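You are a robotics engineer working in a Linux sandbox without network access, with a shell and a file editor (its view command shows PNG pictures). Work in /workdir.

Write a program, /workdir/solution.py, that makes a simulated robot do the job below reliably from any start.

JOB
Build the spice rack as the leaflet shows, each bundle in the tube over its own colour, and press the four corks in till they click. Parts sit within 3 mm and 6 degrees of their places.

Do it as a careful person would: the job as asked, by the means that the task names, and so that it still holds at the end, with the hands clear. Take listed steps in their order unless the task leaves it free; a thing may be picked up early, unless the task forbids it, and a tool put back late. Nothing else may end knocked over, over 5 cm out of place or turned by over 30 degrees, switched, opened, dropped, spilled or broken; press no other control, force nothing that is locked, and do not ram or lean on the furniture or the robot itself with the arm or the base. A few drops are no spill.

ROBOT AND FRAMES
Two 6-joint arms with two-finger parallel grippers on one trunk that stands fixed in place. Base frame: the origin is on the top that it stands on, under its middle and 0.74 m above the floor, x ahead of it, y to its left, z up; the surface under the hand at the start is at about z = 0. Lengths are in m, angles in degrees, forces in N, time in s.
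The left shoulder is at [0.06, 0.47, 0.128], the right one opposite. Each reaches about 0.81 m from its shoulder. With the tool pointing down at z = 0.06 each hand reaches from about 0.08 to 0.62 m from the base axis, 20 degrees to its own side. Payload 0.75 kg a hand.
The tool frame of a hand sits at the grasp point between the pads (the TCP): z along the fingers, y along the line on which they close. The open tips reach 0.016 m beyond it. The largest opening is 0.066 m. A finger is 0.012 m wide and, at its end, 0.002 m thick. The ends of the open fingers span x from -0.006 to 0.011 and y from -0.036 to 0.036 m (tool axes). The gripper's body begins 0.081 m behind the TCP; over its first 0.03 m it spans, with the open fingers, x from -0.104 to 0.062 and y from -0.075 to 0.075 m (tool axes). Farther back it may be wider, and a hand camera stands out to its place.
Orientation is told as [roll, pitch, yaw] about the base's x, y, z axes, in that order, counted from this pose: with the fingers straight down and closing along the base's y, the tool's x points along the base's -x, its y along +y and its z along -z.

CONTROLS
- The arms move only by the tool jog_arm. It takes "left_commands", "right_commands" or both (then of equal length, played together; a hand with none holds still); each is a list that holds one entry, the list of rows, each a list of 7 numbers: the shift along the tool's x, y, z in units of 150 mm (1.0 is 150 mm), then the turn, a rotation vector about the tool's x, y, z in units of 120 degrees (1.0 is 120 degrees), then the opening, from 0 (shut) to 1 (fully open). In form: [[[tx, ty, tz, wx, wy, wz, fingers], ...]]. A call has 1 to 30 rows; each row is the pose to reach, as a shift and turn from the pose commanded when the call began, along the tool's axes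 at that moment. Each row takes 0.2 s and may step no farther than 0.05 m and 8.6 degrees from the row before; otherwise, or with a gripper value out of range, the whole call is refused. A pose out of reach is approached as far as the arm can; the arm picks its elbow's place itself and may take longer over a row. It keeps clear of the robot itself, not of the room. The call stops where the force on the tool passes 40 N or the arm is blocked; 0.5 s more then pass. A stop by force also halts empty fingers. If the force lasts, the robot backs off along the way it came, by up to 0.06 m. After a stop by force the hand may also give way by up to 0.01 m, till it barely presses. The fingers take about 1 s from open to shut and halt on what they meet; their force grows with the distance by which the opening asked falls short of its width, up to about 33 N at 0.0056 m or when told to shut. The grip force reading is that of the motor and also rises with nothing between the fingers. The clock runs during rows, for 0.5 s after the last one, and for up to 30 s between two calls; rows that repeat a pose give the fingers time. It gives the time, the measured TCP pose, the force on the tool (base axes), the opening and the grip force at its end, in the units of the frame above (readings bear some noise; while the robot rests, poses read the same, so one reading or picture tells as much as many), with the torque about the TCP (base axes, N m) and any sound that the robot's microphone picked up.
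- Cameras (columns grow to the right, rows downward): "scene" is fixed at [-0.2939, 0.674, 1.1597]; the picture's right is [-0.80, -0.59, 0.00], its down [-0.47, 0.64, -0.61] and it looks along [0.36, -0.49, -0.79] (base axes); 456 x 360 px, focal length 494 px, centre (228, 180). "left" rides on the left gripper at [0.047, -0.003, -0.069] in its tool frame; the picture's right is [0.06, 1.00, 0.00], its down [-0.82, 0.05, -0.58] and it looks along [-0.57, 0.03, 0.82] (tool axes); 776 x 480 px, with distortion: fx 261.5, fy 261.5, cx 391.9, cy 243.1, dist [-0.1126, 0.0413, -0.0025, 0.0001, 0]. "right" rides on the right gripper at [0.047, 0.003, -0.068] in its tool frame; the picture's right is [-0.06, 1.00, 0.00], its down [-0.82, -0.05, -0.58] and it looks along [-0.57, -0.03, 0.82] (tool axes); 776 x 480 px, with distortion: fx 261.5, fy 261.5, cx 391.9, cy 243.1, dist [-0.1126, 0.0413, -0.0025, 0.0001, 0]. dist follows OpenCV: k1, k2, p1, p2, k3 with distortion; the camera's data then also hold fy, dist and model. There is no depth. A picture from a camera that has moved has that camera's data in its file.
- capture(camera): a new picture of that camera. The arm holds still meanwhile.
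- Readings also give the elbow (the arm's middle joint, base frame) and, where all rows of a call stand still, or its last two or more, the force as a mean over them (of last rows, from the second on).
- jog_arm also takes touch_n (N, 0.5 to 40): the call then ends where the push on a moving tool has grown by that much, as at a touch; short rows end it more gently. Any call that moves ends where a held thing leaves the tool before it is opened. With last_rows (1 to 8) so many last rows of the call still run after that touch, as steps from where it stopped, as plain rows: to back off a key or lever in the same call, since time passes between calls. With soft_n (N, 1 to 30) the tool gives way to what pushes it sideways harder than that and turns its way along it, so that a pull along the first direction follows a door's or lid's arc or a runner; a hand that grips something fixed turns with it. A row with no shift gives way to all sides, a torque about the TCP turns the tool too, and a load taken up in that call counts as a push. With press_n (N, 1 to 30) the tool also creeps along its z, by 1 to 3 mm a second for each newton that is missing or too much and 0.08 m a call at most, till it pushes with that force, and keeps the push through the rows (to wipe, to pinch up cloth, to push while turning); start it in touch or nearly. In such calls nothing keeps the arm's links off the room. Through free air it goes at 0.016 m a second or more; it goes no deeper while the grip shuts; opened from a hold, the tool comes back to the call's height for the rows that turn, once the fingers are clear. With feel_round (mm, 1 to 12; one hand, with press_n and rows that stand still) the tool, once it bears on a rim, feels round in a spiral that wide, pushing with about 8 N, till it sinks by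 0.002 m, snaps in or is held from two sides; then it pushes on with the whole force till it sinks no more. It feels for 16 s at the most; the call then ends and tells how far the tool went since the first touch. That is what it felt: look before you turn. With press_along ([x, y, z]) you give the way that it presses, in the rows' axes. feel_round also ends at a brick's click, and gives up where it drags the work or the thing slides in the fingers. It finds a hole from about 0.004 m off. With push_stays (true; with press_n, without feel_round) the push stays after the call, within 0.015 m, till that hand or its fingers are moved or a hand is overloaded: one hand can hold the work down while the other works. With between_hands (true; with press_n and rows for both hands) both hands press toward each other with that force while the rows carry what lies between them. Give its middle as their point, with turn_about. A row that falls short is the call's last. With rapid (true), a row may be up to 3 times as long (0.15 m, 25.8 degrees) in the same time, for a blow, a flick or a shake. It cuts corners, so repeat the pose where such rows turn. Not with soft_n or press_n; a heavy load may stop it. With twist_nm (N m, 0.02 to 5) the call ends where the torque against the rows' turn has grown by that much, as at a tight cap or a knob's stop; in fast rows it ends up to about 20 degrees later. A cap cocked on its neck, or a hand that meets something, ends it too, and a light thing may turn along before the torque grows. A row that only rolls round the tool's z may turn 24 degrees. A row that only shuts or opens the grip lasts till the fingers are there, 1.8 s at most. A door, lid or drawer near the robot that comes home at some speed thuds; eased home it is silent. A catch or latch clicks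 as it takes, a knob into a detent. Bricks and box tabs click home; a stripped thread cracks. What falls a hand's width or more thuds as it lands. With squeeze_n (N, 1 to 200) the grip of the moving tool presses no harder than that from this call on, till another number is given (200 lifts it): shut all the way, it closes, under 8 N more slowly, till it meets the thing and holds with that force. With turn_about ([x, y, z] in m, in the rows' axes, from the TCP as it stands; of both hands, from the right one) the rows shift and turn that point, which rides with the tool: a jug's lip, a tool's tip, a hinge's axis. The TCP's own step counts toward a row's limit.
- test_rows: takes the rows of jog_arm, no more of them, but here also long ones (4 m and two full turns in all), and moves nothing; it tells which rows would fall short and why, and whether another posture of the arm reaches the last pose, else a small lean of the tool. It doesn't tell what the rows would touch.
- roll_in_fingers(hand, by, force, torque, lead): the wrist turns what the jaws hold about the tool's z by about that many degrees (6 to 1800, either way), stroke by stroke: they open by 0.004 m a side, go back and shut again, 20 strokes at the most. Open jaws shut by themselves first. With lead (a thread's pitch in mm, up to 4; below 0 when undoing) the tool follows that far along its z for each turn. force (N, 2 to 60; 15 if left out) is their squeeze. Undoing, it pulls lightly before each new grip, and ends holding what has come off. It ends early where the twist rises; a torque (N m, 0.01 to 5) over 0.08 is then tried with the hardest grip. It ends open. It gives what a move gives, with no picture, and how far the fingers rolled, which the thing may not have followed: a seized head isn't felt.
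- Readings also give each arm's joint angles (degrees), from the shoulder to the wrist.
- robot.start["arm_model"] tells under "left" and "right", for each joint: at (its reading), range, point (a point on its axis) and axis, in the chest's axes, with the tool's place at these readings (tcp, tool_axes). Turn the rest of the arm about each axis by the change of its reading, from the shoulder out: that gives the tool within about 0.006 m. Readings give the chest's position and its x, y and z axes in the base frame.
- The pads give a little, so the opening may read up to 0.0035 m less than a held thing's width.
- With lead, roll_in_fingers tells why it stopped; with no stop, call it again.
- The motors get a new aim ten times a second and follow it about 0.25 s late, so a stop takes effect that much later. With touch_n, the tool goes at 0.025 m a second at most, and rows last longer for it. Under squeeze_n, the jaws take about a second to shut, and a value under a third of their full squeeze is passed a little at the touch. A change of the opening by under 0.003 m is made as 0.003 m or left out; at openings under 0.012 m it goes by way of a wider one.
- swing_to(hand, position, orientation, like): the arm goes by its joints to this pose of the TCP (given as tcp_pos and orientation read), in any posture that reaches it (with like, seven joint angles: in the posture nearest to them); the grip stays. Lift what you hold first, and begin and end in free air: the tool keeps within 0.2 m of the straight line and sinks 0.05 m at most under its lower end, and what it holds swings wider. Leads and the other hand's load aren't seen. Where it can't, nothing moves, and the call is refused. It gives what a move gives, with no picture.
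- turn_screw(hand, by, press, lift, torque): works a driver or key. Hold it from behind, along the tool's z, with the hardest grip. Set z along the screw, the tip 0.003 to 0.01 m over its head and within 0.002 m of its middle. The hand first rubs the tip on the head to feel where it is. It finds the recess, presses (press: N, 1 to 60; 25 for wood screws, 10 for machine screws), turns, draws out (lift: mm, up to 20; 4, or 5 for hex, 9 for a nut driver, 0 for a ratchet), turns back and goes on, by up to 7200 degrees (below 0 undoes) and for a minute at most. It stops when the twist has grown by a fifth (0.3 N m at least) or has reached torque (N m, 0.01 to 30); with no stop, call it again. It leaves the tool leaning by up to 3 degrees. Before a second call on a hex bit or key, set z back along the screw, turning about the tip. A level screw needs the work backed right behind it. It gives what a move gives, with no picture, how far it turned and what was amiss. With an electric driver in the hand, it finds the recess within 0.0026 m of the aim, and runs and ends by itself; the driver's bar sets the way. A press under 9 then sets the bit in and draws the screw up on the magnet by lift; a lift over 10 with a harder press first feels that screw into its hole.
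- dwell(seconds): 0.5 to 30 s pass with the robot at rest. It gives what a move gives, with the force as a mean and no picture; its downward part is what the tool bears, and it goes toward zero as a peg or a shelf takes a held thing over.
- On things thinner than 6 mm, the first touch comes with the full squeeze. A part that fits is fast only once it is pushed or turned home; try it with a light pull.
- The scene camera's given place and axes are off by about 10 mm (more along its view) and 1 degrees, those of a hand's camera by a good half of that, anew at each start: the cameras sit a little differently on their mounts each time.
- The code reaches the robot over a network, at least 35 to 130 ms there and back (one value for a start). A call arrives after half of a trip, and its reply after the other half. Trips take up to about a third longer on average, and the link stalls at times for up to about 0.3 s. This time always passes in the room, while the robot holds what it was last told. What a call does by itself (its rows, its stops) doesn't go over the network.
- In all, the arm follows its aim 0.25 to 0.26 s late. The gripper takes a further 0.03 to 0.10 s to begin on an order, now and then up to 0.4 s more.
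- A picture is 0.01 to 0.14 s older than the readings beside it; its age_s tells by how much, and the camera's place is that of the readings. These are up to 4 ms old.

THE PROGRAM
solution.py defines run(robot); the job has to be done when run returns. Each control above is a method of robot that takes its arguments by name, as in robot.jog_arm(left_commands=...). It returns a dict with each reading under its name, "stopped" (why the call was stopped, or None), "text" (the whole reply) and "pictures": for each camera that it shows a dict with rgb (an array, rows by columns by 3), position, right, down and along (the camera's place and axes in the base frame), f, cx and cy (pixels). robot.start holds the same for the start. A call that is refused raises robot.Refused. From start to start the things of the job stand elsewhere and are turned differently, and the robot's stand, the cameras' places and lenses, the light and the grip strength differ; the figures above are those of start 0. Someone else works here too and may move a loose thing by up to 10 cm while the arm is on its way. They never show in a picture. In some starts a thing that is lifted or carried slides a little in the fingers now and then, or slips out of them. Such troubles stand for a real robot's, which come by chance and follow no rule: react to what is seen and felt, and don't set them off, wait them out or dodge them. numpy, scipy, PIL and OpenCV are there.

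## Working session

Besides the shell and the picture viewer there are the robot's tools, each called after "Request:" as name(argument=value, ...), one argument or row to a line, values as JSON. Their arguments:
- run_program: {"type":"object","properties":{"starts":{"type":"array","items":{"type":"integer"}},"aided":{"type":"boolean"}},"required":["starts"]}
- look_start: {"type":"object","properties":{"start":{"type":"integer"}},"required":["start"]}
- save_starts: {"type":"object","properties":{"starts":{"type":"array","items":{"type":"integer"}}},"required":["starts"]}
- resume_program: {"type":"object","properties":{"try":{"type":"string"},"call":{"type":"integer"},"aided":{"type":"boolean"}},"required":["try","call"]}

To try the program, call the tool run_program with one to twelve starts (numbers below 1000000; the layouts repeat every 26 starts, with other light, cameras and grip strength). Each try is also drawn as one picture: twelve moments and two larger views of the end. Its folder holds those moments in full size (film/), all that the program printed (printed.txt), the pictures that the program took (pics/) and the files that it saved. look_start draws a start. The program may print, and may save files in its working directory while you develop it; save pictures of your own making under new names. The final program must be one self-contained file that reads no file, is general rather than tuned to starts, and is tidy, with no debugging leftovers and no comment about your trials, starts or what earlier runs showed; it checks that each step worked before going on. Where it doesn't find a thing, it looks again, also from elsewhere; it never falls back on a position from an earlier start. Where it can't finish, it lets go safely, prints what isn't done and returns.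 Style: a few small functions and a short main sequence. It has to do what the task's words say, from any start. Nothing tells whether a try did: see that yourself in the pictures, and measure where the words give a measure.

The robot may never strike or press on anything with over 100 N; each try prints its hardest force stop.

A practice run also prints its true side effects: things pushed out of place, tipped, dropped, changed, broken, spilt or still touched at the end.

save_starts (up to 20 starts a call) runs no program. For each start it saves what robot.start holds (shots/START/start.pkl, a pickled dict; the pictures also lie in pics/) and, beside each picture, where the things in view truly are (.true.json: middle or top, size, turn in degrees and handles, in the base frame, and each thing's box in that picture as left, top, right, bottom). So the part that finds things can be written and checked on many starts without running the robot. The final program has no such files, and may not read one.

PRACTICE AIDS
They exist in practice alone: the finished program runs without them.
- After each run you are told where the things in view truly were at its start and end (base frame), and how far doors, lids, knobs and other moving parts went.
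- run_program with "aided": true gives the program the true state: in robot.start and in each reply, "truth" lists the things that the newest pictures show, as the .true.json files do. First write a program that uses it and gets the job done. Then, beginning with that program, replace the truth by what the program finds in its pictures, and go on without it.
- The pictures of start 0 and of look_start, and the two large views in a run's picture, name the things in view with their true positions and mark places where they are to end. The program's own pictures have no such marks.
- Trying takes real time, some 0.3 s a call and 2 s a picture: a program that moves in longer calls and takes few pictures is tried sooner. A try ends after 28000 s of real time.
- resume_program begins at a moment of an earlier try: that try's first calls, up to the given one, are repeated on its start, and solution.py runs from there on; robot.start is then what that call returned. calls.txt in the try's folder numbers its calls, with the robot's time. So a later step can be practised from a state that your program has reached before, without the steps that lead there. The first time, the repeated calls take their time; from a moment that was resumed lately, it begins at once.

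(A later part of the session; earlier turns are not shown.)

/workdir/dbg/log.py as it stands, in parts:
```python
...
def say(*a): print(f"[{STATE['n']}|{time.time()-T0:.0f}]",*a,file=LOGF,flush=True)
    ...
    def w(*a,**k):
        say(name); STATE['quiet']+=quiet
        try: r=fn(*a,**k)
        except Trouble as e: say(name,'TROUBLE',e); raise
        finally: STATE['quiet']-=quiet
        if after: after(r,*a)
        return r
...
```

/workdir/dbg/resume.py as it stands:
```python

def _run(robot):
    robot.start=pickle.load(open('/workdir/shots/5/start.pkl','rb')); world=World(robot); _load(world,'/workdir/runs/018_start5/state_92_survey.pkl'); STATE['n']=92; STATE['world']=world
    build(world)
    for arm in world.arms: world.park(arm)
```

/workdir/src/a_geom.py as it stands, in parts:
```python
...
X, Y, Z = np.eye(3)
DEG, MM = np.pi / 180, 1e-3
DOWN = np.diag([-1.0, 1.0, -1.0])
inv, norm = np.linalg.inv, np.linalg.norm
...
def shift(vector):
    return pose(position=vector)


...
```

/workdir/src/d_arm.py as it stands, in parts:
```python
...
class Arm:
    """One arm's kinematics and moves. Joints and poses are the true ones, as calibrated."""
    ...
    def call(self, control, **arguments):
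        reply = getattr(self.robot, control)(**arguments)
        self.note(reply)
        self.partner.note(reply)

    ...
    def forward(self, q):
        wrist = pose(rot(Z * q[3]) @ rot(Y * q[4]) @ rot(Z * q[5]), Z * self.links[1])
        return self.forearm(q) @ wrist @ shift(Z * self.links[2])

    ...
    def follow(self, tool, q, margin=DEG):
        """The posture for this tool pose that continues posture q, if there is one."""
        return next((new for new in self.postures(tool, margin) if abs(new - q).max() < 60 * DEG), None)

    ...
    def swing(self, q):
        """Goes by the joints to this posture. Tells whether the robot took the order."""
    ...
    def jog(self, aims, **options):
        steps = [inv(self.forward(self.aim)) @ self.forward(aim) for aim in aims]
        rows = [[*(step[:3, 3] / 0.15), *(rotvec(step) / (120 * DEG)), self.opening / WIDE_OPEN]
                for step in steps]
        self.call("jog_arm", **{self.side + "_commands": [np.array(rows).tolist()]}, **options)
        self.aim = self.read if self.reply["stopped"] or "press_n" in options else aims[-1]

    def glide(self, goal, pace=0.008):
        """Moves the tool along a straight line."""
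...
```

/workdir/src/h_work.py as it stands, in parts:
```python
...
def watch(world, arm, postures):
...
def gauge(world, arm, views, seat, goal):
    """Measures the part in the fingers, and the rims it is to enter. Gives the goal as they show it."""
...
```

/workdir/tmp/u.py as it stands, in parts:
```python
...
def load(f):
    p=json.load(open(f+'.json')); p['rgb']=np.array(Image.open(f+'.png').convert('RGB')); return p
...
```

```bash
cd /workdir; ls runs/019_start5 runs/019_start5/film | head -60; cat dbg/log.py; cat dbg/peck.py; cat res.py; cat build.py; cat tmp/lib.py
```

```text
runs/019_start5:
calls.txt
film
film.png
fit001.jpg
fit001.pkl
fit002.jpg
fit002.pkl
fit003.jpg
fit003.pkl
log.txt
p094_left.pkl
p108_right.pkl
p113_right.pkl
pics
printed.txt
solution.py

runs/019_start5/film:
00_0s.png
01_28s.png
02_46s.png
03_70s.png
04_93s.png
05_124s.png
06_149s.png
07_185s.png
08_218s.png
09_272s.png
10_319s.png
11_388s.png
import pickle,time,os,functools,traceback
np.set_printoptions(precision=1,suppress=True,linewidth=200)
LOGF=open('log.txt','w'); T0=time.time(); STATE={'n':0,'fit':0,'quiet':0,'caps':0}
def say(*a): print(f"[{STATE['n']}|{time.time()-T0:.0f}]",*a,file=LOGF,flush=True)
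def _show(v,look,M,s=2,pad=25):
    ol=v.outline(look,M)
    if not ol: return np.zeros((20,20,3),np.uint8)
    uv=np.vstack([o[2] for o in ol]); h,w=v.rgb.shape[:2]
    x0,y0=np.maximum(uv.min(0)-pad,0).astype(int); x1,y1=np.minimum(uv.max(0)+pad,(w,h)).astype(int)
    im=cv2.resize(np.clip(v.rgb[y0:y1,x0:x1]*1.4,0,255).astype(np.uint8),None,fx=s,fy=s,interpolation=cv2.INTER_CUBIC)
    for a,b in uv: cv2.circle(im,(int((a-x0+.5)*s),int((b-y0+.5)*s)),0,(0,255,255),-1)
    return im[::-1,::-1]
def _name(look):
    return next((k.name for k in [FOOT,LEAFLET]+[k for k,_ in KIT] if k.look[0][1] is look[0][1]),'?')
_fit=fit
def fit(views,look,guess,spread,frame=None,*a,**k):
    f=_fit(views,look,guess,spread,frame,*a,**k)
    if not STATE['quiet']:
        STATE['fit']+=1; fr=guess[:3,3] if frame is None else frame[:3,3]
        say('  fit#%d'%STATE['fit'],_name(look),'%.2f'%f.score,'d',(move(f.pose@inv(guess),fr)-fr)*1000,rotvec(f.pose@inv(guess))/DEG,'sd',np.sqrt(np.diag(f.cover))/np.repeat([MM,DEG],3))
        ims=[_show(v,look,f.pose) for v in views]; H=max(i.shape[0] for i in ims)
        cv2.imwrite('fit%03d.jpg'%STATE['fit'],np.hstack([np.pad(i,((0,H-i.shape[0]),(0,3),(0,0))) for i in ims])[...,::-1])
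        pickle.dump(([(v.tag,v.camera,v.blocks,v.table_colour) for v in views],_name(look),guess,spread,frame,f.pose),open('fit%03d.pkl'%STATE['fit'],'wb'))
    return f
def _wrap(name,quiet=False,after=None):
    fn=globals()[name]
    def w(*a,**k):
        say(name); STATE['quiet']+=quiet
        try: r=fn(*a,**k)
        except Trouble as e: say(name,'TROUBLE',e); raise
        finally: STATE['quiet']-=quiet
        if after: after(r,*a)
        return r
    globals()[name]=w
def _save(world,tag):
    pickle.dump(dict(arms=[{k:v for k,v in vars(a).items() if k not in('robot','load','reply','partner')} for a in world.arms],loads=[a.load and world.parts.index(a.load) for a in world.arms],
        parts=[(p.kind.name,p.pose,p.home) for p in world.parts],unseen=bool(world.unseen),built={(k.name,x):world.parts.index(p) for (k,x),p in world.built.items()}),open(f"state_{STATE['n']}_{tag}.pkl",'wb'))
def _load(world,f):
    d=pickle.load(open(f,'rb')); K={k.name:k for k in [FOOT,LEAFLET]+[k for k,_ in KIT]}
    world.parts=[Part(K[n],p,h) for n,p,h in d['parts']]; world.foot=world.parts[0]; world.unseen=world.unseen if d['unseen'] else []
    world.built={(K[k],x):world.parts[i] for (k,x),i in d.get('built',{}).items()}
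    for a,v,l in zip(world.arms,d['arms'],d['loads']): vars(a).update(v); a.load=None if l is None else world.parts[l]
_wrap('calibrate',True,lambda r,w:say('misfit',adjust(w),np.array([s.found.score*100 for s in w.sightings]).round().astype(int),[a.errors[:6]/DEG for a in w.arms]))
_wrap('survey',True,lambda r,w:(say(' '.join(p.kind.name[:4]+'%.0f,%.0f'%tuple(p.middle[:2]*1000) for p in w.parts)),_save(w,'survey')))
def _plan(p,w,seat):
    if p: say('plan',seat.kind.name,seat.x,p.arm.side,'cost %.1f'%p.cost,'open',round(p.opening*1000),'from',p.part.middle*1000,'above',(p.above/DEG).round(),'toolz',(p.goal@p.grip)[:3,2]*10,'toolx',(p.goal@p.grip)[:3,0]*10,'grip',p.grip[:3,3]*1000)
_wrap('plan_transfer',False,_plan); _wrap('pick'); _wrap('fill',False,lambda r,w,*a:_save(w,'placed')); _wrap('place'); _wrap('stations',False,lambda r,w,arm,pts:say('eyes',[(arm.camera(q)[:3,3]-np.mean(pts,0))*1000 for q in r]))
_glide=Arm.glide
def glide(self,goal,*a,**k):
    _glide(self,goal,*a,**k); e=(self.tool-goal)[:3,3]*1000; s=''
    if self.load: s=f"tip {(self.tool@inv(self.grip)-goal@inv(self.grip))[:3,3]*1000} z {(self.tool@inv(self.grip))[2,3]*1000:.1f}"
    say('  glide',self.side[0],'z%.1f'%(goal[2,3]*1000),'err',e,rotvec(self.tool@inv(goal))/DEG,s,'lead',(self.aim-self.read)/DEG,'w%.1f'%(self.width*1000),self.reply['stopped'] or '')
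Arm.glide=glide
class Spy:
    def __init__(s,r): s.r=r; s.start=r.start; s.Refused=r.Refused
    def __getattr__(s,n):
        def f(**k):
            try: r=getattr(s.r,n)(**k)
            except s.r.Refused as e: say('REFUSED',n,e); raise
            STATE['n']+=1
            if n=='capture':
                STATE['truth']=r.get('truth'); STATE['pic']=f"{STATE['n']:03d}_{k['camera']}"; p=r['pictures'][k['camera']]
                pickle.dump({**{a:b for a,b in p.items() if a!='rgb'},'sig':p['rgb'][::40,::40].copy()},open('p'+STATE['pic']+'.pkl','wb'))
            extra=[l for l in r['text'].split('\n') if not l.startswith(('left_','right_','time_s','chest','stopped')) and 'joints allow' not in l]
            if n!='capture' and (r['stopped'] or 'press_n' in k or 'sound' in r['text']): say('  ',n,{a:b for a,b in k.items() if 'commands' not in a},(r['stopped'] or '')[17:90],extra)
            return r
        return f
_view=World.view
def view(self,arm):
    v=_view(self,arm); v.tag=STATE['pic']
    if not STATE['quiet']: say('  view',v.tag)
    return v
World.view=view
_run=run
def run(robot):
    try: _run(Spy(robot))
    except Exception: say(traceback.format_exc()); print(traceback.format_exc()[-400:])
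def insert(world, arm, seat, goal, posts):
    entry=seat.entry*MM; g=np.random.default_rng(0); Arm.glide=_glide
    def over(h,o=np.zeros(3)): return shift(Z*(entry+h)+o)@goal@arm.grip
    def tip(): return ((arm.tool@inv(arm.grip)-goal)[:3,3]-Z*entry)*1000
    for i in range(40):
        o=np.r_[g.normal(0,.0005,2),0]*(i>=20)
        arm.glide(over(.008,o),.002); a=tip(); arm.glide(over(.005,o),.002); b=tip(); arm.glide(over(.002,o),.002); c=tip()
        arm.glide(over(-.004,o),.002); say('peck',o[:2]*1000,a,b,c,tip(),'lead',(arm.aim-arm.read)/DEG)
    raise SystemExit
_watch=watch
def watch(world,arm,postures):
    a=arm.partner.tool; v=_watch(world,arm,postures); say('drift',(arm.partner.tool-a)[:3,3]*1000); return v
"""res.py RUN CALL [dbg...]: builds a solution that resumes from the state saved at that call"""
import glob,sys,subprocess
f=glob.glob(f'/workdir/runs/{sys.argv[1]}*/state_{sys.argv[2]}_*.pkl')[0]; n=int(f.split('/')[3].split('start')[1].split('_')[0])
open('/workdir/dbg/resume.py','w').write(f'''
def _run(robot):
    robot.start=pickle.load(open('/workdir/shots/{n%26}/start.pkl','rb')); world=World(robot); _load(world,'{f}'); STATE['n']={sys.argv[2]}; STATE['world']=world
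    build(world)
    for arm in world.arms: world.park(arm)
''')
subprocess.run(['python','build.py','log','resume']+sys.argv[3:]); print(f)
import glob,sys
s=''.join(open(f).read() for f in sorted(glob.glob('/workdir/src/*.py')))
for d in sys.argv[1:]: s+='\n\n'+open(f'/workdir/dbg/{d}.py').read()
open('/workdir/solution.py','w').write(s); compile(s,'solution.py','exec'); print(len(s.splitlines()),'lines')
import glob,pickle,time,sys
for _f in sorted(glob.glob('/workdir/src/*.py')): exec(compile(open(_f).read(),_f,'exec'))
np.set_printoptions(precision=2,suppress=True,linewidth=170)
def show(v,look,M,s=3,pad=15,gain=1.3,box=None):
    ol=v.outline(look,M)
    if not ol: return np.zeros((20,20,3),np.uint8)
    uv=np.vstack([o[2] for o in ol]); h,w=v.rgb.shape[:2]
    x0,y0=np.maximum(uv.min(0)-pad,0).astype(int); x1,y1=np.minimum(uv.max(0)+pad,(w,h)).astype(int)
    if box: x0,y0,x1,y1=box
    im=cv2.resize(np.clip(v.rgb[y0:y1,x0:x1]*gain,0,255).astype(np.uint8),None,fx=s,fy=s,interpolation=cv2.INTER_CUBIC)
    for a,b in uv[::1 if s>=2 else 2]: cv2.circle(im,(int((a-x0+.5)*s),int((b-y0+.5)*s)),0 if s<4 else 1,(0,255,255),-1)
    return im
def sheet(ims,out='/workdir/tmp/m.png',W=1500):
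    from PIL import Image
    x=y=hh=0; pl=[]
    for im in ims:
        if x+im.shape[1]>W and x: x=0; y+=hh+3; hh=0
        pl.append((x,y,im)); x+=im.shape[1]+3; hh=max(hh,im.shape[0])
    S=Image.new('RGB',(W,y+hh))
    for x,y,im in pl: S.paste(Image.fromarray(im),(x,y))
    S.save(out)
def datasets(pat='runs/012_start*/log.pkl'):
    for f in sorted(glob.glob('/workdir/'+pat)):
        st,F,cal,LOG=pickle.load(open(f,'rb'))
        tf=[t for l in LOG[:10] for t in l['truth'] if 'foot' in t['name']][0]; d=np.r_[F[:2,3]-tf['centre'][:2],0]
        yield f.split('/')[3],st,F,cal,LOG,d
def fingers(T,w): return [(FINGER,T@pose(rot(Z*a))@shift(Y*w/2)) for a in(0,np.pi)]
def view(l,col=None,extra=[]):
    b=planes_of(fingers(l['T'][l['side']],l['w'][l['side']])+extra); b[...,3]-=.003
    return View(l['pic'],l['C'],b,col)
class FakeRobot:
    class Refused(Exception): pass
    def __init__(s,start): s.start=start
def restore(world,l):
    for a,r,w in zip(world.arms,l['read'],l['w']): a.read=r; a.width=w
    arm=[a for a in world.arms if a.side==l['side']][0]
    return arm,world.view_of(arm,l['pic'])
def load_world(run,state=None,n=5):
    f=sorted(glob.glob(f'/workdir/runs/{run}*/state_*.pkl'),key=lambda f:int(f.split('_')[-2]))[-1] if state is None else glob.glob(f'/workdir/runs/{run}*/state_{state}_*.pkl')[0]
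    n=int(f.split('/')[3].split('start')[1].split('_')[0])%26
    world=World(FakeRobot(pickle.load(open(f'/workdir/shots/{n}/start.pkl','rb'))))
    d=pickle.load(open(f,'rb')); K={k.name:k for k in [FOOT,LEAFLET]+[k for k,_ in KIT]}
    world.parts=[Part(K[n],p,h) for n,p,h in d['parts']]; world.foot=world.parts[0]; world.unseen=world.unseen if d['unseen'] else []
    world.built={(K[k],x):world.parts[i] for (k,x),i in d.get('built',{}).items()}
    for a,v,l in zip(world.arms,d['arms'],d['loads']): vars(a).update(v); a.load=None if l is None else world.parts[l]
    return world
def pic_path(run,tag):
    d=glob.glob(f'/workdir/runs/{run}*')[0]
    caps=[int(l.split()[0]) for l in open(d+'/calls.txt') if 'capture' in l]
    mine=sorted(glob.glob(d+'/p*_*.pkl'),key=lambda f:int(f.split('/p')[-1].split('_')[0])); pngs=sorted([f for f in glob.glob(d+'/pics/*.png') if '/000_' not in f],key=lambda f:int(f.split('/')[-1].split('_')[0]))
    return pngs[len(pngs)-len(mine)+mine.index(f'{d}/p{tag}.pkl')] if mine else f'{d}/pics/{tag}.png'
def load_pic(run,tag):
    import json
    f=pic_path(run,tag); p=json.load(open(f[:-3]+'json')); p['rgb']=cv2.imread(f)[...,::-1]; return p
def load_fit(run,n):
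    vs,name,guess,spread,frame,M=pickle.load(open(glob.glob(f'/workdir/runs/{run}*/fit{n:03d}.pkl')[0],'rb')); K={k.name:k for k in [FOOT,LEAFLET]+[k for k,_ in KIT]}
    return [View(load_pic(run,t),c,b,col) for t,c,b,col in vs],K[name],guess,spread,frame,M
def pic_view(world,run,tag):
    p=load_pic(run,tag); arm=world.arms['right' in tag]; T=camera_pose(p)@inv(arm.mount)
    arm.read=min(arm.postures(T,-1),key=lambda q:abs(q[3])); return world.view_of(arm,p)
```

View /workdir/runs/019_start5/film.png

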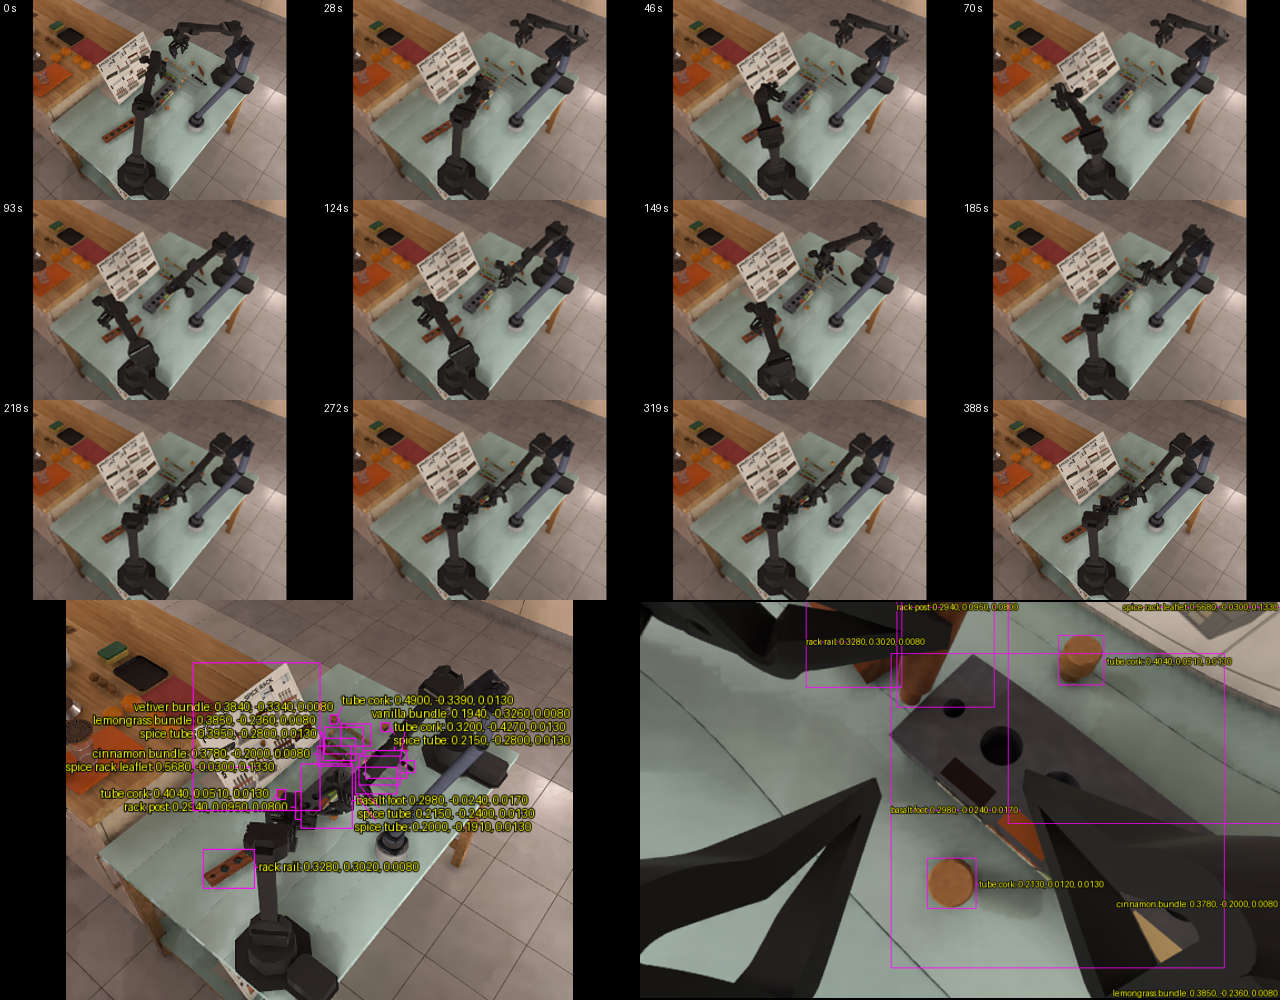

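View /workdir/start0/pics/000_scene.png

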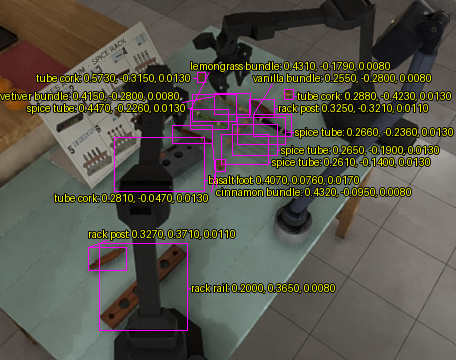

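```bash
cd /workdir; cat > dbg/feel.py <<'EOF'
def insert(world, arm, seat, goal, posts):
    entry=seat.entry*MM; g=np.random.default_rng(0); Arm.glide=_glide; STATE['quiet']=1
    def over(h,o=np.zeros(3)): return shift(Z*(entry+h)+o)@goal@arm.grip
    def tip(): return ((arm.tool@inv(arm.grip)-goal)[:3,3]-Z*entry)*1000
    # scatter of identical descents
    arm.glide(over(.025),.003); path=[arm.q]
    for h in np.linspace(.025,.010,6): path.append(arm.follow(over(h),path[-1]))
    aims=arm.aims(path[1:]); up=[a+(aims[0]-aims[-1])*s for a,s in zip([aims[-1]]*6,np.linspace(.3,2,6))]
    for mode in('jog','slow','swing','press'):
        R=[];T=[]
        for i in range(8):
            arm.jog(up)
            if mode=='jog': arm.jog(aims)
            elif mode=='slow': arm.jog(list(np.linspace(aims[0],aims[-1],24)))
            elif mode=='swing':
                tool=arm.forward(aims[-1]); arm.call("swing_to",hand=arm.side,position=tool[:3,3].tolist(),orientation=Rotation.from_matrix(tool[:3,:3]@DOWN).as_euler("xyz",degrees=True).tolist()); arm.aim=aims[-1]
            else:
                arm.jog(aims); a=arm.read; arm.jog([arm.aim]*2); say(' still',(arm.read-a)/DEG*10); 
                if i>1: break
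            R.append((arm.read-aims[-1])/DEG*10); T.append(tip())
        say(mode,'joint mean(0.1deg)',np.mean(R,0),'sd',np.std(R,0),'tip',np.mean(T,0),np.std(T,0))
    for i in range(12):
        arm.glide(over(.016),.003); before=arm.grip
        goal=gauge(world,arm,watch(world,arm.partner,posts),seat,goal)
        say('   gauge shift',(inv(arm.grip)-inv(before))[:3,3]*1000)
        a=g.uniform(0,6.3); o=np.array([np.cos(a),np.sin(a),0])*[0,.0015,.0025][i%3]
        for h in(.009,.005,.002): arm.glide(over(h,o),.002)
        c=tip(); t=arm.reply['time_s']
        arm.jog([arm.aim]*2,press_n=4,feel_round=3,press_along=(-Z@arm.forward(arm.aim)[:3,:3]).tolist())
        d=tip(); t=arm.reply['time_s']-t; arm.swing(arm.q)
        say('feel',o[:2]*1000,c,'->',d,'t %.1f'%t,'relaxed',tip())
        arm.glide(over(.016),.003)
    raise SystemExit
EOF
python res.py 018 92 feel
```

```text
1281 lines
/workdir/runs/018_start5/state_92_survey.pkl
```

Request:
resume_program(
  try="018_start5",
  call=92,
  aided=true,
)

```text
start 5: the program ran to its end; ended at 627 s after 222 calls; force stops 0; side effects: rack post1 is still touched; picture: runs/020_start5/film.png
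truly, at the start (base frame, m): basalt foot middle [0.298, -0.024, 0.017], turned -90.0 degrees; rack post middle [0.222, 0.263, 0.011], turned 19.0 degrees; rack post middle [0.231, -0.408, 0.011], turned -127.0 degrees; rack rail middle [0.328, 0.302, 0.008], turned 78.0 degrees; spice tube middle [0.215, -0.28, 0.013], turned 90.0 degrees; spice tube middle [0.215, -0.24, 0.013], turned 90.0 degrees; spice tube middle [0.2, -0.191, 0.013], turned 92.0 degrees; spice tube middle [0.395, -0.28, 0.013], turned 90.0 degrees; vanilla bundle middle [0.194, -0.326, 0.008], turned 82.0 degrees; cinnamon bundle middle [0.378, -0.2, 0.008], turned 91.0 degrees; lemongrass bundle middle [0.385, -0.236, 0.008], turned 88.0 degrees; vetiver bundle middle [0.384, -0.334, 0.008], turned 85.0 degrees; tube cork middle [0.32, -0.427, 0.013], turned 164.0 degrees; tube cork middle [0.49, -0.339, 0.013], turned 28.0 degrees; tube cork middle [0.404, 0.051, 0.013], turned 105.0 degrees; tube cork middle [0.213, 0.012, 0.013], turned -54.0 degrees
truly, at the end (base frame, m): basalt foot middle [0.298, -0.024, 0.017], turned -89.0 degrees; rack post middle [0.298, 0.086, 0.099], turned 34.0 degrees; rack post middle [0.231, -0.408, 0.011], turned -127.0 degrees; rack rail middle [0.328, 0.302, 0.008], turned 78.0 degrees; spice tube middle [0.215, -0.28, 0.013], turned 90.0 degrees; spice tube middle [0.215, -0.24, 0.013], turned 90.0 degrees; spice tube middle [0.2, -0.191, 0.013], turned 92.0 degrees; spice tube middle [0.395, -0.28, 0.013], turned 90.0 degrees; vanilla bundle middle [0.194, -0.326, 0.008], turned 82.0 degrees; cinnamon bundle middle [0.378, -0.2, 0.008], turned 91.0 degrees; lemongrass bundle middle [0.385, -0.236, 0.008], turned 88.0 degrees; vetiver bundle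 middle [0.384, -0.334, 0.008], turned 85.0 degrees; tube cork middle [0.32, -0.427, 0.013], turned 164.0 degrees; tube cork middle [0.404, 0.051, 0.013], turned 105.0 degrees; tube cork middle [0.213, 0.012, 0.013], turned -54.0 degrees; spice rack leaflet middle [0.568, -0.03, 0.133], turned -90.0 degrees
```

```bash
cd /workdir; grep -v "glide\|view\|fit#" runs/020_start5/log.txt | cut -c1-330 | tail -70
```

```text
[92|0] fill
[92|0] plan_transfer
[92|1] plan post -110 left cost 1.1 open 37 from [223.5 260.9  10.1] above [-56.   3. 117.   4.  74.  13.] toolz [ 4.9 -8.3 -2.6] toolx [-1.3  2.2 -9.7] grip [-8.   0.  71.1]
[92|1] pick
[100|11] place
[105|21] stations
[105|21] eyes [array([ -44.9, -124.9,   88. ]), array([ 88. , -99.2,  86.2])]
[131|69] jog joint mean(0.1deg) [-0.7  0.   0.9  0.3  3.9 -0.6] sd [1.1 1.6 1.2 3.3 2.7 1.6] tip [0.2 1.2 9. ] [0.6 0.7 0.8]
[147|125] slow joint mean(0.1deg) [-2.2  1.4  1.3 -3.   2.1  2.1] sd [1.2 1.9 0.6 5.3 2.4 3. ] tip [-0.1  1.1  8.3] [0.7 0.4 0.8]
[163|150] swing joint mean(0.1deg) [ 0.7 -0.4 -1.   2.8  6.2 -2.4] sd [1.  0.8 0.5 3.  1.8 1.9] tip [1.  0.8 9.7] [0.6 0.5 0.4]
[166|155]  still [-0.1  0.4  0.4 -0.2 -0.8  0.2]
[169|159]  still [-0.3  0.4  0.5 -0.5 -0.8  0.3]
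[172|164]  still [ 0.2 -0.2  0.1  0.4  1.  -0.3]
[172|164] press joint mean(0.1deg) [-1.7  0.8  0.1 -3.5  5.1  0.5] sd [0.3 0.5 0.9 1.7 0.5 1. ] tip [0.3 1.1 8.5] [0.8 0.  0. ]
[178|173]    gauge shift [ 0.4 -0.3 -0.2]
[182|182]    jog_arm {'press_n': 4, 'feel_round': 3, 'press_along': [0.9670820265423207, -0.0021286404158185313, 0.25445593494508684]} (left hand): it sank and bears again, or is held from two sides; the comm ['the left tool went since the first touch: [-0.0002, 0.0004, -0.0192]']
[183|183] feel [-0. -0.] [-1.   0.4  0.4] -> [  1.2  -0.8 -19.6] t 3.9 relaxed [  1.3  -0.9 -19.6]
[190|197]    gauge shift [ 0.4  0.5 -0.2]
[194|226]    jog_arm {'press_n': 4, 'feel_round': 3, 'press_along': [0.9706819150955165, 0.002960244962040836, 0.2403494469647585]}  ['the left tool went since the first touch: [-0.0006, 0.0003, -0.0019]']
[195|227] feel [-0.2  1.5] [0.2 1.6 2.1] -> [  2.7  -1.7 -20.9] t 19.0 relaxed [  3.   -2.1 -20.5]
[202|242]    gauge shift [-1.1 -1.6 -2.6]
[206|268]    jog_arm {'press_n': 4, 'feel_round': 3, 'press_along': [0.9770780835991828, -0.007264413702325045, 0.2127572486278901]}  ['the left tool went since the first touch: [-0.0007, 0.0003, -0.0023]']
[207|269] feel [2.4 0.6] [3.2 1.1 0.9] -> [ 4.2 -1.  -1.7] t 17.4 relaxed [ 4.5 -2.  -0.9]
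[214|279]    gauge shift [-1.9  0.6 -2.1]
[218|305]    jog_arm {'press_n': 4, 'feel_round': 3, 'press_along': [0.9808976619124463, 0.0003977211546963839, 0.19452408250028783]}  ['the left tool went since the first touch: [0.0002, -0.0006, -0.0022]']
[219|306] feel [0. 0.] [ 0.  -1.3  2.9] -> [ 1.7 -4.9 -1.4] t 17.4 relaxed [ 2.4 -5.6 -0.7]
[226|320]    gauge shift [-1.3 -1.1 -1.4]
[230|347]    jog_arm {'press_n': 4, 'feel_round': 3, 'press_along': [0.9864469181446545, -0.01677543659851288, 0.16322090065258968]}  ['the left tool went since the first touch: [-0.0009, 0.0023, -0.0031]']
[231|348] feel [ 0.6 -1.4] [ 1.4 -3.1  2.3] -> [ 2.1 -3.1 -2.9] t 17.4 relaxed [ 2.5 -4.1 -2.3]
[238|360]    gauge shift [-3.4  1.4  2.2]
[242|370]    jog_arm {'press_n': 4, 'feel_round': 3, 'press_along': [0.9773801123318626, -0.003907120824735722, 0.21145413314715836]} (left hand): it sank and bears again, or is held from two sides; the comm ['the left tool went since the first touch: [-0.0007, 0.001, -0.0196]']
[243|371] feel [ 2.2 -1.3] [ 1.4 -0.5  0.3] -> [  1.9  -1.5 -20. ] t 4.2 relaxed [  2.   -1.6 -20. ]
[249|381]    gauge shift [-0.2 -0.7 -0.6]
[253|410]    jog_arm {'press_n': 4, 'feel_round': 3, 'press_along': [0.9794009731796173, -0.005436608449375192, 0.20185186901137828]}  ['the left tool went since the first touch: [0.0015, -0.0007, -0.0016]']
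[254|412] feel [-0. -0.] [0.6 0.  2.2] -> [  3.   -2.4 -20.8] t 18.6 relaxed [  2.9  -3.  -20.7]
[260|423]    gauge shift [-1.5 -0.5 -2.4]
[264|434]    jog_arm {'press_n': 4, 'feel_round': 3, 'press_along': [0.9868120407622821, -0.016014219542650015, 0.16107619618993824]} (left hand): it sank and bears again, or is held from two sides; the comm ['the left tool went since the first touch: [-0.0007, 0.0023, -0.02]']
[265|435] feel [-0.2 -1.5] [ 0.6 -2.   3.1] -> [  0.7  -0.9 -19.4] t 5.2 relaxed [  0.8  -1.6 -19.1]
[271|446]    gauge shift [ 0.   0.6 -0.7]
[275|473]    jog_arm {'press_n': 4, 'feel_round': 3, 'press_along': [0.9861551600349222, -0.005094894682002109, 0.16574692270047112]}  ['the left tool went since the first touch: [-0.0004, -0.0002, -0.0027]']
[276|474] feel [-2.4 -0.7] [-3.4 -0.7  2.5] -> [-2.6 -2.5 -1.9] t 17.4 relaxed [-1.6 -2.9 -0.9]
[283|484]    gauge shift [-2.2  0.1 -0.9]
[287|495]    jog_arm {'press_n': 4, 'feel_round': 3, 'press_along': [0.9898202063129947, -0.009926448358063894, 0.14197684599079963]} (left hand): it sank and bears again, or is held from two sides; the comm ['the left tool went since the first touch: [-0.0007, 0.0027, -0.02]']
[288|496] feel [ 0. -0.] [ 1.4 -1.4  4.3] -> [  1.7  -1.2 -19.7] t 6.5 relaxed [  1.7  -1.4 -19.6]
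[295|508]    gauge shift [ 0.   0.1 -1.1]
[299|534]    jog_arm {'press_n': 4, 'feel_round': 3, 'press_along': [0.9922827952424665, -0.009717560206880202, 0.12361400927654767]}  ['the left tool went since the first touch: [-0.0003, 0.0, -0.0028]']
[300|535] feel [ 0.6 -1.4] [ 0.7 -2.1  1.8] -> [ 2.2 -4.8 -2.6] t 17.4 relaxed [ 2.9 -6.  -0.8]
[304|542] REFUSED swing_to it found no way there; nothing moved
[307|547]    gauge shift [-2.3  0.6  0.9]
[311|574]    jog_arm {'press_n': 4, 'feel_round': 3, 'press_along': [0.9877936131425087, 0.004205842839031197, 0.15571155615714902]}  ['the left tool went since the first touch: [0.0002, 0.0, -0.0031]']
[312|575] feel [2.5 0. ] [2.7 0.1 0.6] -> [ 4.1 -1.7 -3.3] t 17.4 relaxed [ 4.7 -2.5 -2.7]
```

```bash
cd /workdir; cat > dbg/wander.py <<'EOF'
def insert(world, arm, seat, goal, posts):
    entry=seat.entry*MM; Arm.glide=_glide; STATE['quiet']=1
    def over(h,o=np.zeros(3)): return shift(Z*(entry+h)+o)@goal@arm.grip
    out={}
    for rows,step in((1,.0003),(1,.001),(1,.003),(3,.001),(8,.001)):
        arm.glide(over(.085),.006); arm.glide(over(.07),.003); q=arm.q; lead=arm.aim-arm.read; R=[]
        for i in range(18):
            new=arm.follow(over(.07-step*(i+1)),q); a=new-arm.errors[:6]+lead
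            arm.jog(list(np.linspace(arm.aim,a,rows+1)[1:])); R.append((arm.read-arm.aim)/DEG*10)
        R=np.array(R); out[rows,step]=R
        say(rows,step,'mean',R.mean(0),'sd',R.std(0),'sd of diff/1.41',np.diff(R,axis=0).std(0)/1.41)
    pickle.dump(out,open('w.pkl','wb'))
    raise SystemExit
EOF
python res.py 018 92 wander
```

```text
1261 lines
/workdir/runs/018_start5/state_92_survey.pkl
```

Request:
resume_program(
  try="018_start5",
  call=92,
)

```text
start 5: the program ran to its end; ended at 308 s after 122 calls; force stops 0; side effects: rack post1 is still touched; picture: runs/021_start5/film.png
truly, at the start (base frame, m): basalt foot middle [0.298, -0.024, 0.017], turned -90.0 degrees; rack post middle [0.222, 0.263, 0.011], turned 19.0 degrees; rack post middle [0.231, -0.408, 0.011], turned -127.0 degrees; rack rail middle [0.328, 0.302, 0.008], turned 78.0 degrees; spice tube middle [0.215, -0.28, 0.013], turned 90.0 degrees; spice tube middle [0.215, -0.24, 0.013], turned 90.0 degrees; spice tube middle [0.2, -0.191, 0.013], turned 92.0 degrees; spice tube middle [0.395, -0.28, 0.013], turned 90.0 degrees; vanilla bundle middle [0.194, -0.326, 0.008], turned 82.0 degrees; cinnamon bundle middle [0.378, -0.2, 0.008], turned 91.0 degrees; lemongrass bundle middle [0.385, -0.236, 0.008], turned 88.0 degrees; vetiver bundle middle [0.384, -0.334, 0.008], turned 85.0 degrees; tube cork middle [0.32, -0.427, 0.013], turned 164.0 degrees; tube cork middle [0.49, -0.339, 0.013], turned 28.0 degrees; tube cork middle [0.404, 0.051, 0.013], turned 105.0 degrees; tube cork middle [0.213, 0.012, 0.013], turned -54.0 degrees
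truly, at the end (base frame, m): basalt foot middle [0.298, -0.024, 0.017], turned -90.0 degrees; rack post middle [0.297, 0.087, 0.132], turned 30.0 degrees; rack post middle [0.231, -0.408, 0.011], turned -127.0 degrees; rack rail middle [0.328, 0.302, 0.008], turned 78.0 degrees; spice tube middle [0.215, -0.28, 0.013], turned 90.0 degrees; spice tube middle [0.215, -0.24, 0.013], turned 90.0 degrees; spice tube middle [0.2, -0.191, 0.013], turned 92.0 degrees; spice tube middle [0.395, -0.28, 0.013], turned 90.0 degrees; vanilla bundle middle [0.194, -0.326, 0.008], turned 82.0 degrees; cinnamon bundle middle [0.378, -0.2, 0.008], turned 91.0 degrees; lemongrass bundle middle [0.385, -0.236, 0.008], turned 88.0 degrees; vetiver bundle middle [0.384, -0.334, 0.008], turned 85.0 degrees; tube cork middle [0.32, -0.427, 0.013], turned 164.0 degrees; tube cork middle [0.404, 0.051, 0.013], turned 105.0 degrees; tube cork middle [0.213, 0.012, 0.013], turned -54.0 degrees; spice rack leaflet middle [0.568, -0.03, 0.133], turned -90.0 degrees
```

```bash
cd /workdir; tail -5 runs/021_start5/log.txt | cut -c1-250; python -c "
import pickle,numpy as np
np.set_printoptions(precision=1,suppress=True,linewidth=200)
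o=pickle.load(open('runs/021_start5/w.pkl','rb'))
for k in [(1,.0003),(1,.001),(8,.001)]: print(k); print(o[k].T)
"
```

```text
[134|64] 1 0.0003 mean [-1.5  0.9 -0.   1.   6.2  0.4] sd [1.3 0.8 0.7 3.3 0.9 2.8] sd of diff/1.41 [0.5 0.4 0.3 1.8 0.7 1.3]
[154|84] 1 0.001 mean [ 0.7  2.4 -1.2 -3.4  5.4  4.4] sd [1.1 0.8 0.4 2.8 1.6 2. ] sd of diff/1.41 [0.6 0.6 0.3 2.3 1.  1.6]
[174|104] 1 0.003 mean [-0.3  4.6 -0.7 -4.4  1.2  3.5] sd [0.5 1.8 0.9 2.6 1.5 2.7] sd of diff/1.41 [0.5 0.9 0.6 2.2 1.  1.9]
[194|134] 3 0.001 mean [-0.3  7.1 -2.3 -4.4  2.2  5.2] sd [0.8 1.3 1.  1.9 1.1 1.4] sd of diff/1.41 [0.6 0.8 0.5 2.  0.9 1.5]
[214|182] 8 0.001 mean [ 1.5  6.6 -1.9 -0.8  4.2  1.7] sd [0.6 1.2 0.6 2.  1.2 1.4] sd of diff/1.41 [0.4 0.7 0.3 2.  1.1 1.4]
(1, 0.0003)
[[-3.9 -4.1 -3.8 -4.  -1.6 -1.  -0.8 -1.5 -0.7 -1.3 -0.4 -1.2 -0.3 -0.3 -0.2 -1.  -0.6 -0.6]
 [ 1.9  1.8  1.6  0.4  0.6  0.7  0.4  0.1  1.2  0.9  0.8  2.2  1.8  1.4  0.7  0.1 -0.2 -0.5]
 [-0.5 -0.4 -0.5  0.1 -0.5 -0.5 -0.5 -0.3 -0.9 -0.7 -0.6 -0.4  0.3  0.5  0.2  1.3  1.3  1.2]
 [-4.5 -4.9 -4.3 -4.5  0.3  3.2  3.5  0.3  3.6  0.5  4.1  1.9  3.9  3.8  4.4  0.6  3.3  3.3]
 [ 5.9  5.9  6.1  6.7  7.9  6.6  6.8  7.2  6.5  6.9  6.7  4.1  4.8  5.   7.   5.7  5.7  6.2]
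 [ 5.   5.4  4.9  4.7  1.2 -0.9 -1.1  1.2 -1.4  0.9 -2.  -0.5 -2.4 -2.3 -2.8  0.3 -1.9 -2. ]]
(1, 0.001)
[[ 2.8  3.5  0.9  1.4  1.2  1.   1.2  0.9  0.9  1.2  0.7 -0.1 -1.  -0.7 -0.8 -0.5  0.8  0.2]
 [ 4.4  2.7  2.6  3.1  2.2  1.9  2.2  1.8  1.3  2.2  1.2  3.   2.9  3.2  1.6  1.7  2.8  2.5]
 [-0.6 -1.3 -1.6 -0.6 -0.8 -0.8 -0.9 -1.9 -1.7 -1.5 -1.3 -1.8 -1.5 -1.  -1.2 -1.2 -1.1 -1.3]
 [-0.6  3.3 -5.5 -2.9 -3.1 -3.3 -1.1 -3.3 -3.6 -1.4 -4.3 -6.1 -7.7 -7.6 -7.4 -5.1  0.3 -2.4]
 [ 0.4  3.7  5.5  3.9  5.1  6.4  6.1  8.6  6.8  6.7  5.5  5.4  5.2  4.4  6.2  5.9  5.5  6.1]
 [ 2.6 -0.5  5.8  3.5  3.6  4.   2.2  3.7  4.2  2.5  4.8  6.5  7.3  7.6  7.4  5.6  3.3  5.2]]
(8, 0.001)
[[ 1.4  1.8  1.1  0.6  1.4  1.4  1.4  1.2  0.9  0.7  1.5  0.9  2.4  2.   2.6  2.5  1.3  1.7]
 [10.   8.5  6.9  7.2  6.4  5.2  5.7  6.1  7.2  6.1  6.9  6.9  5.3  5.3  5.   6.3  7.   6.5]
 [-2.1 -2.2 -2.1 -2.  -2.4 -2.3 -2.6 -2.8 -2.2 -2.2 -2.3 -1.3 -1.6 -2.3 -1.3 -0.7 -0.8 -1.2]
 [-2.2  0.7 -2.7 -3.7 -0.2  0.   1.4 -0.8 -2.  -2.1  0.9 -2.6  4.   0.4  1.1  0.5 -3.5 -2.8]
 [ 3.2  4.7  4.5  4.   5.1  6.2  5.9  4.7  2.3  5.3  3.4  1.6  4.2  6.1  4.3  3.5  3.   4. ]
 [ 2.6  0.1  3.   3.6  0.9  0.7  0.6  1.2  2.5  3.3  0.7  3.9 -0.3  0.9 -0.1  0.8  3.7  3.1]]
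```

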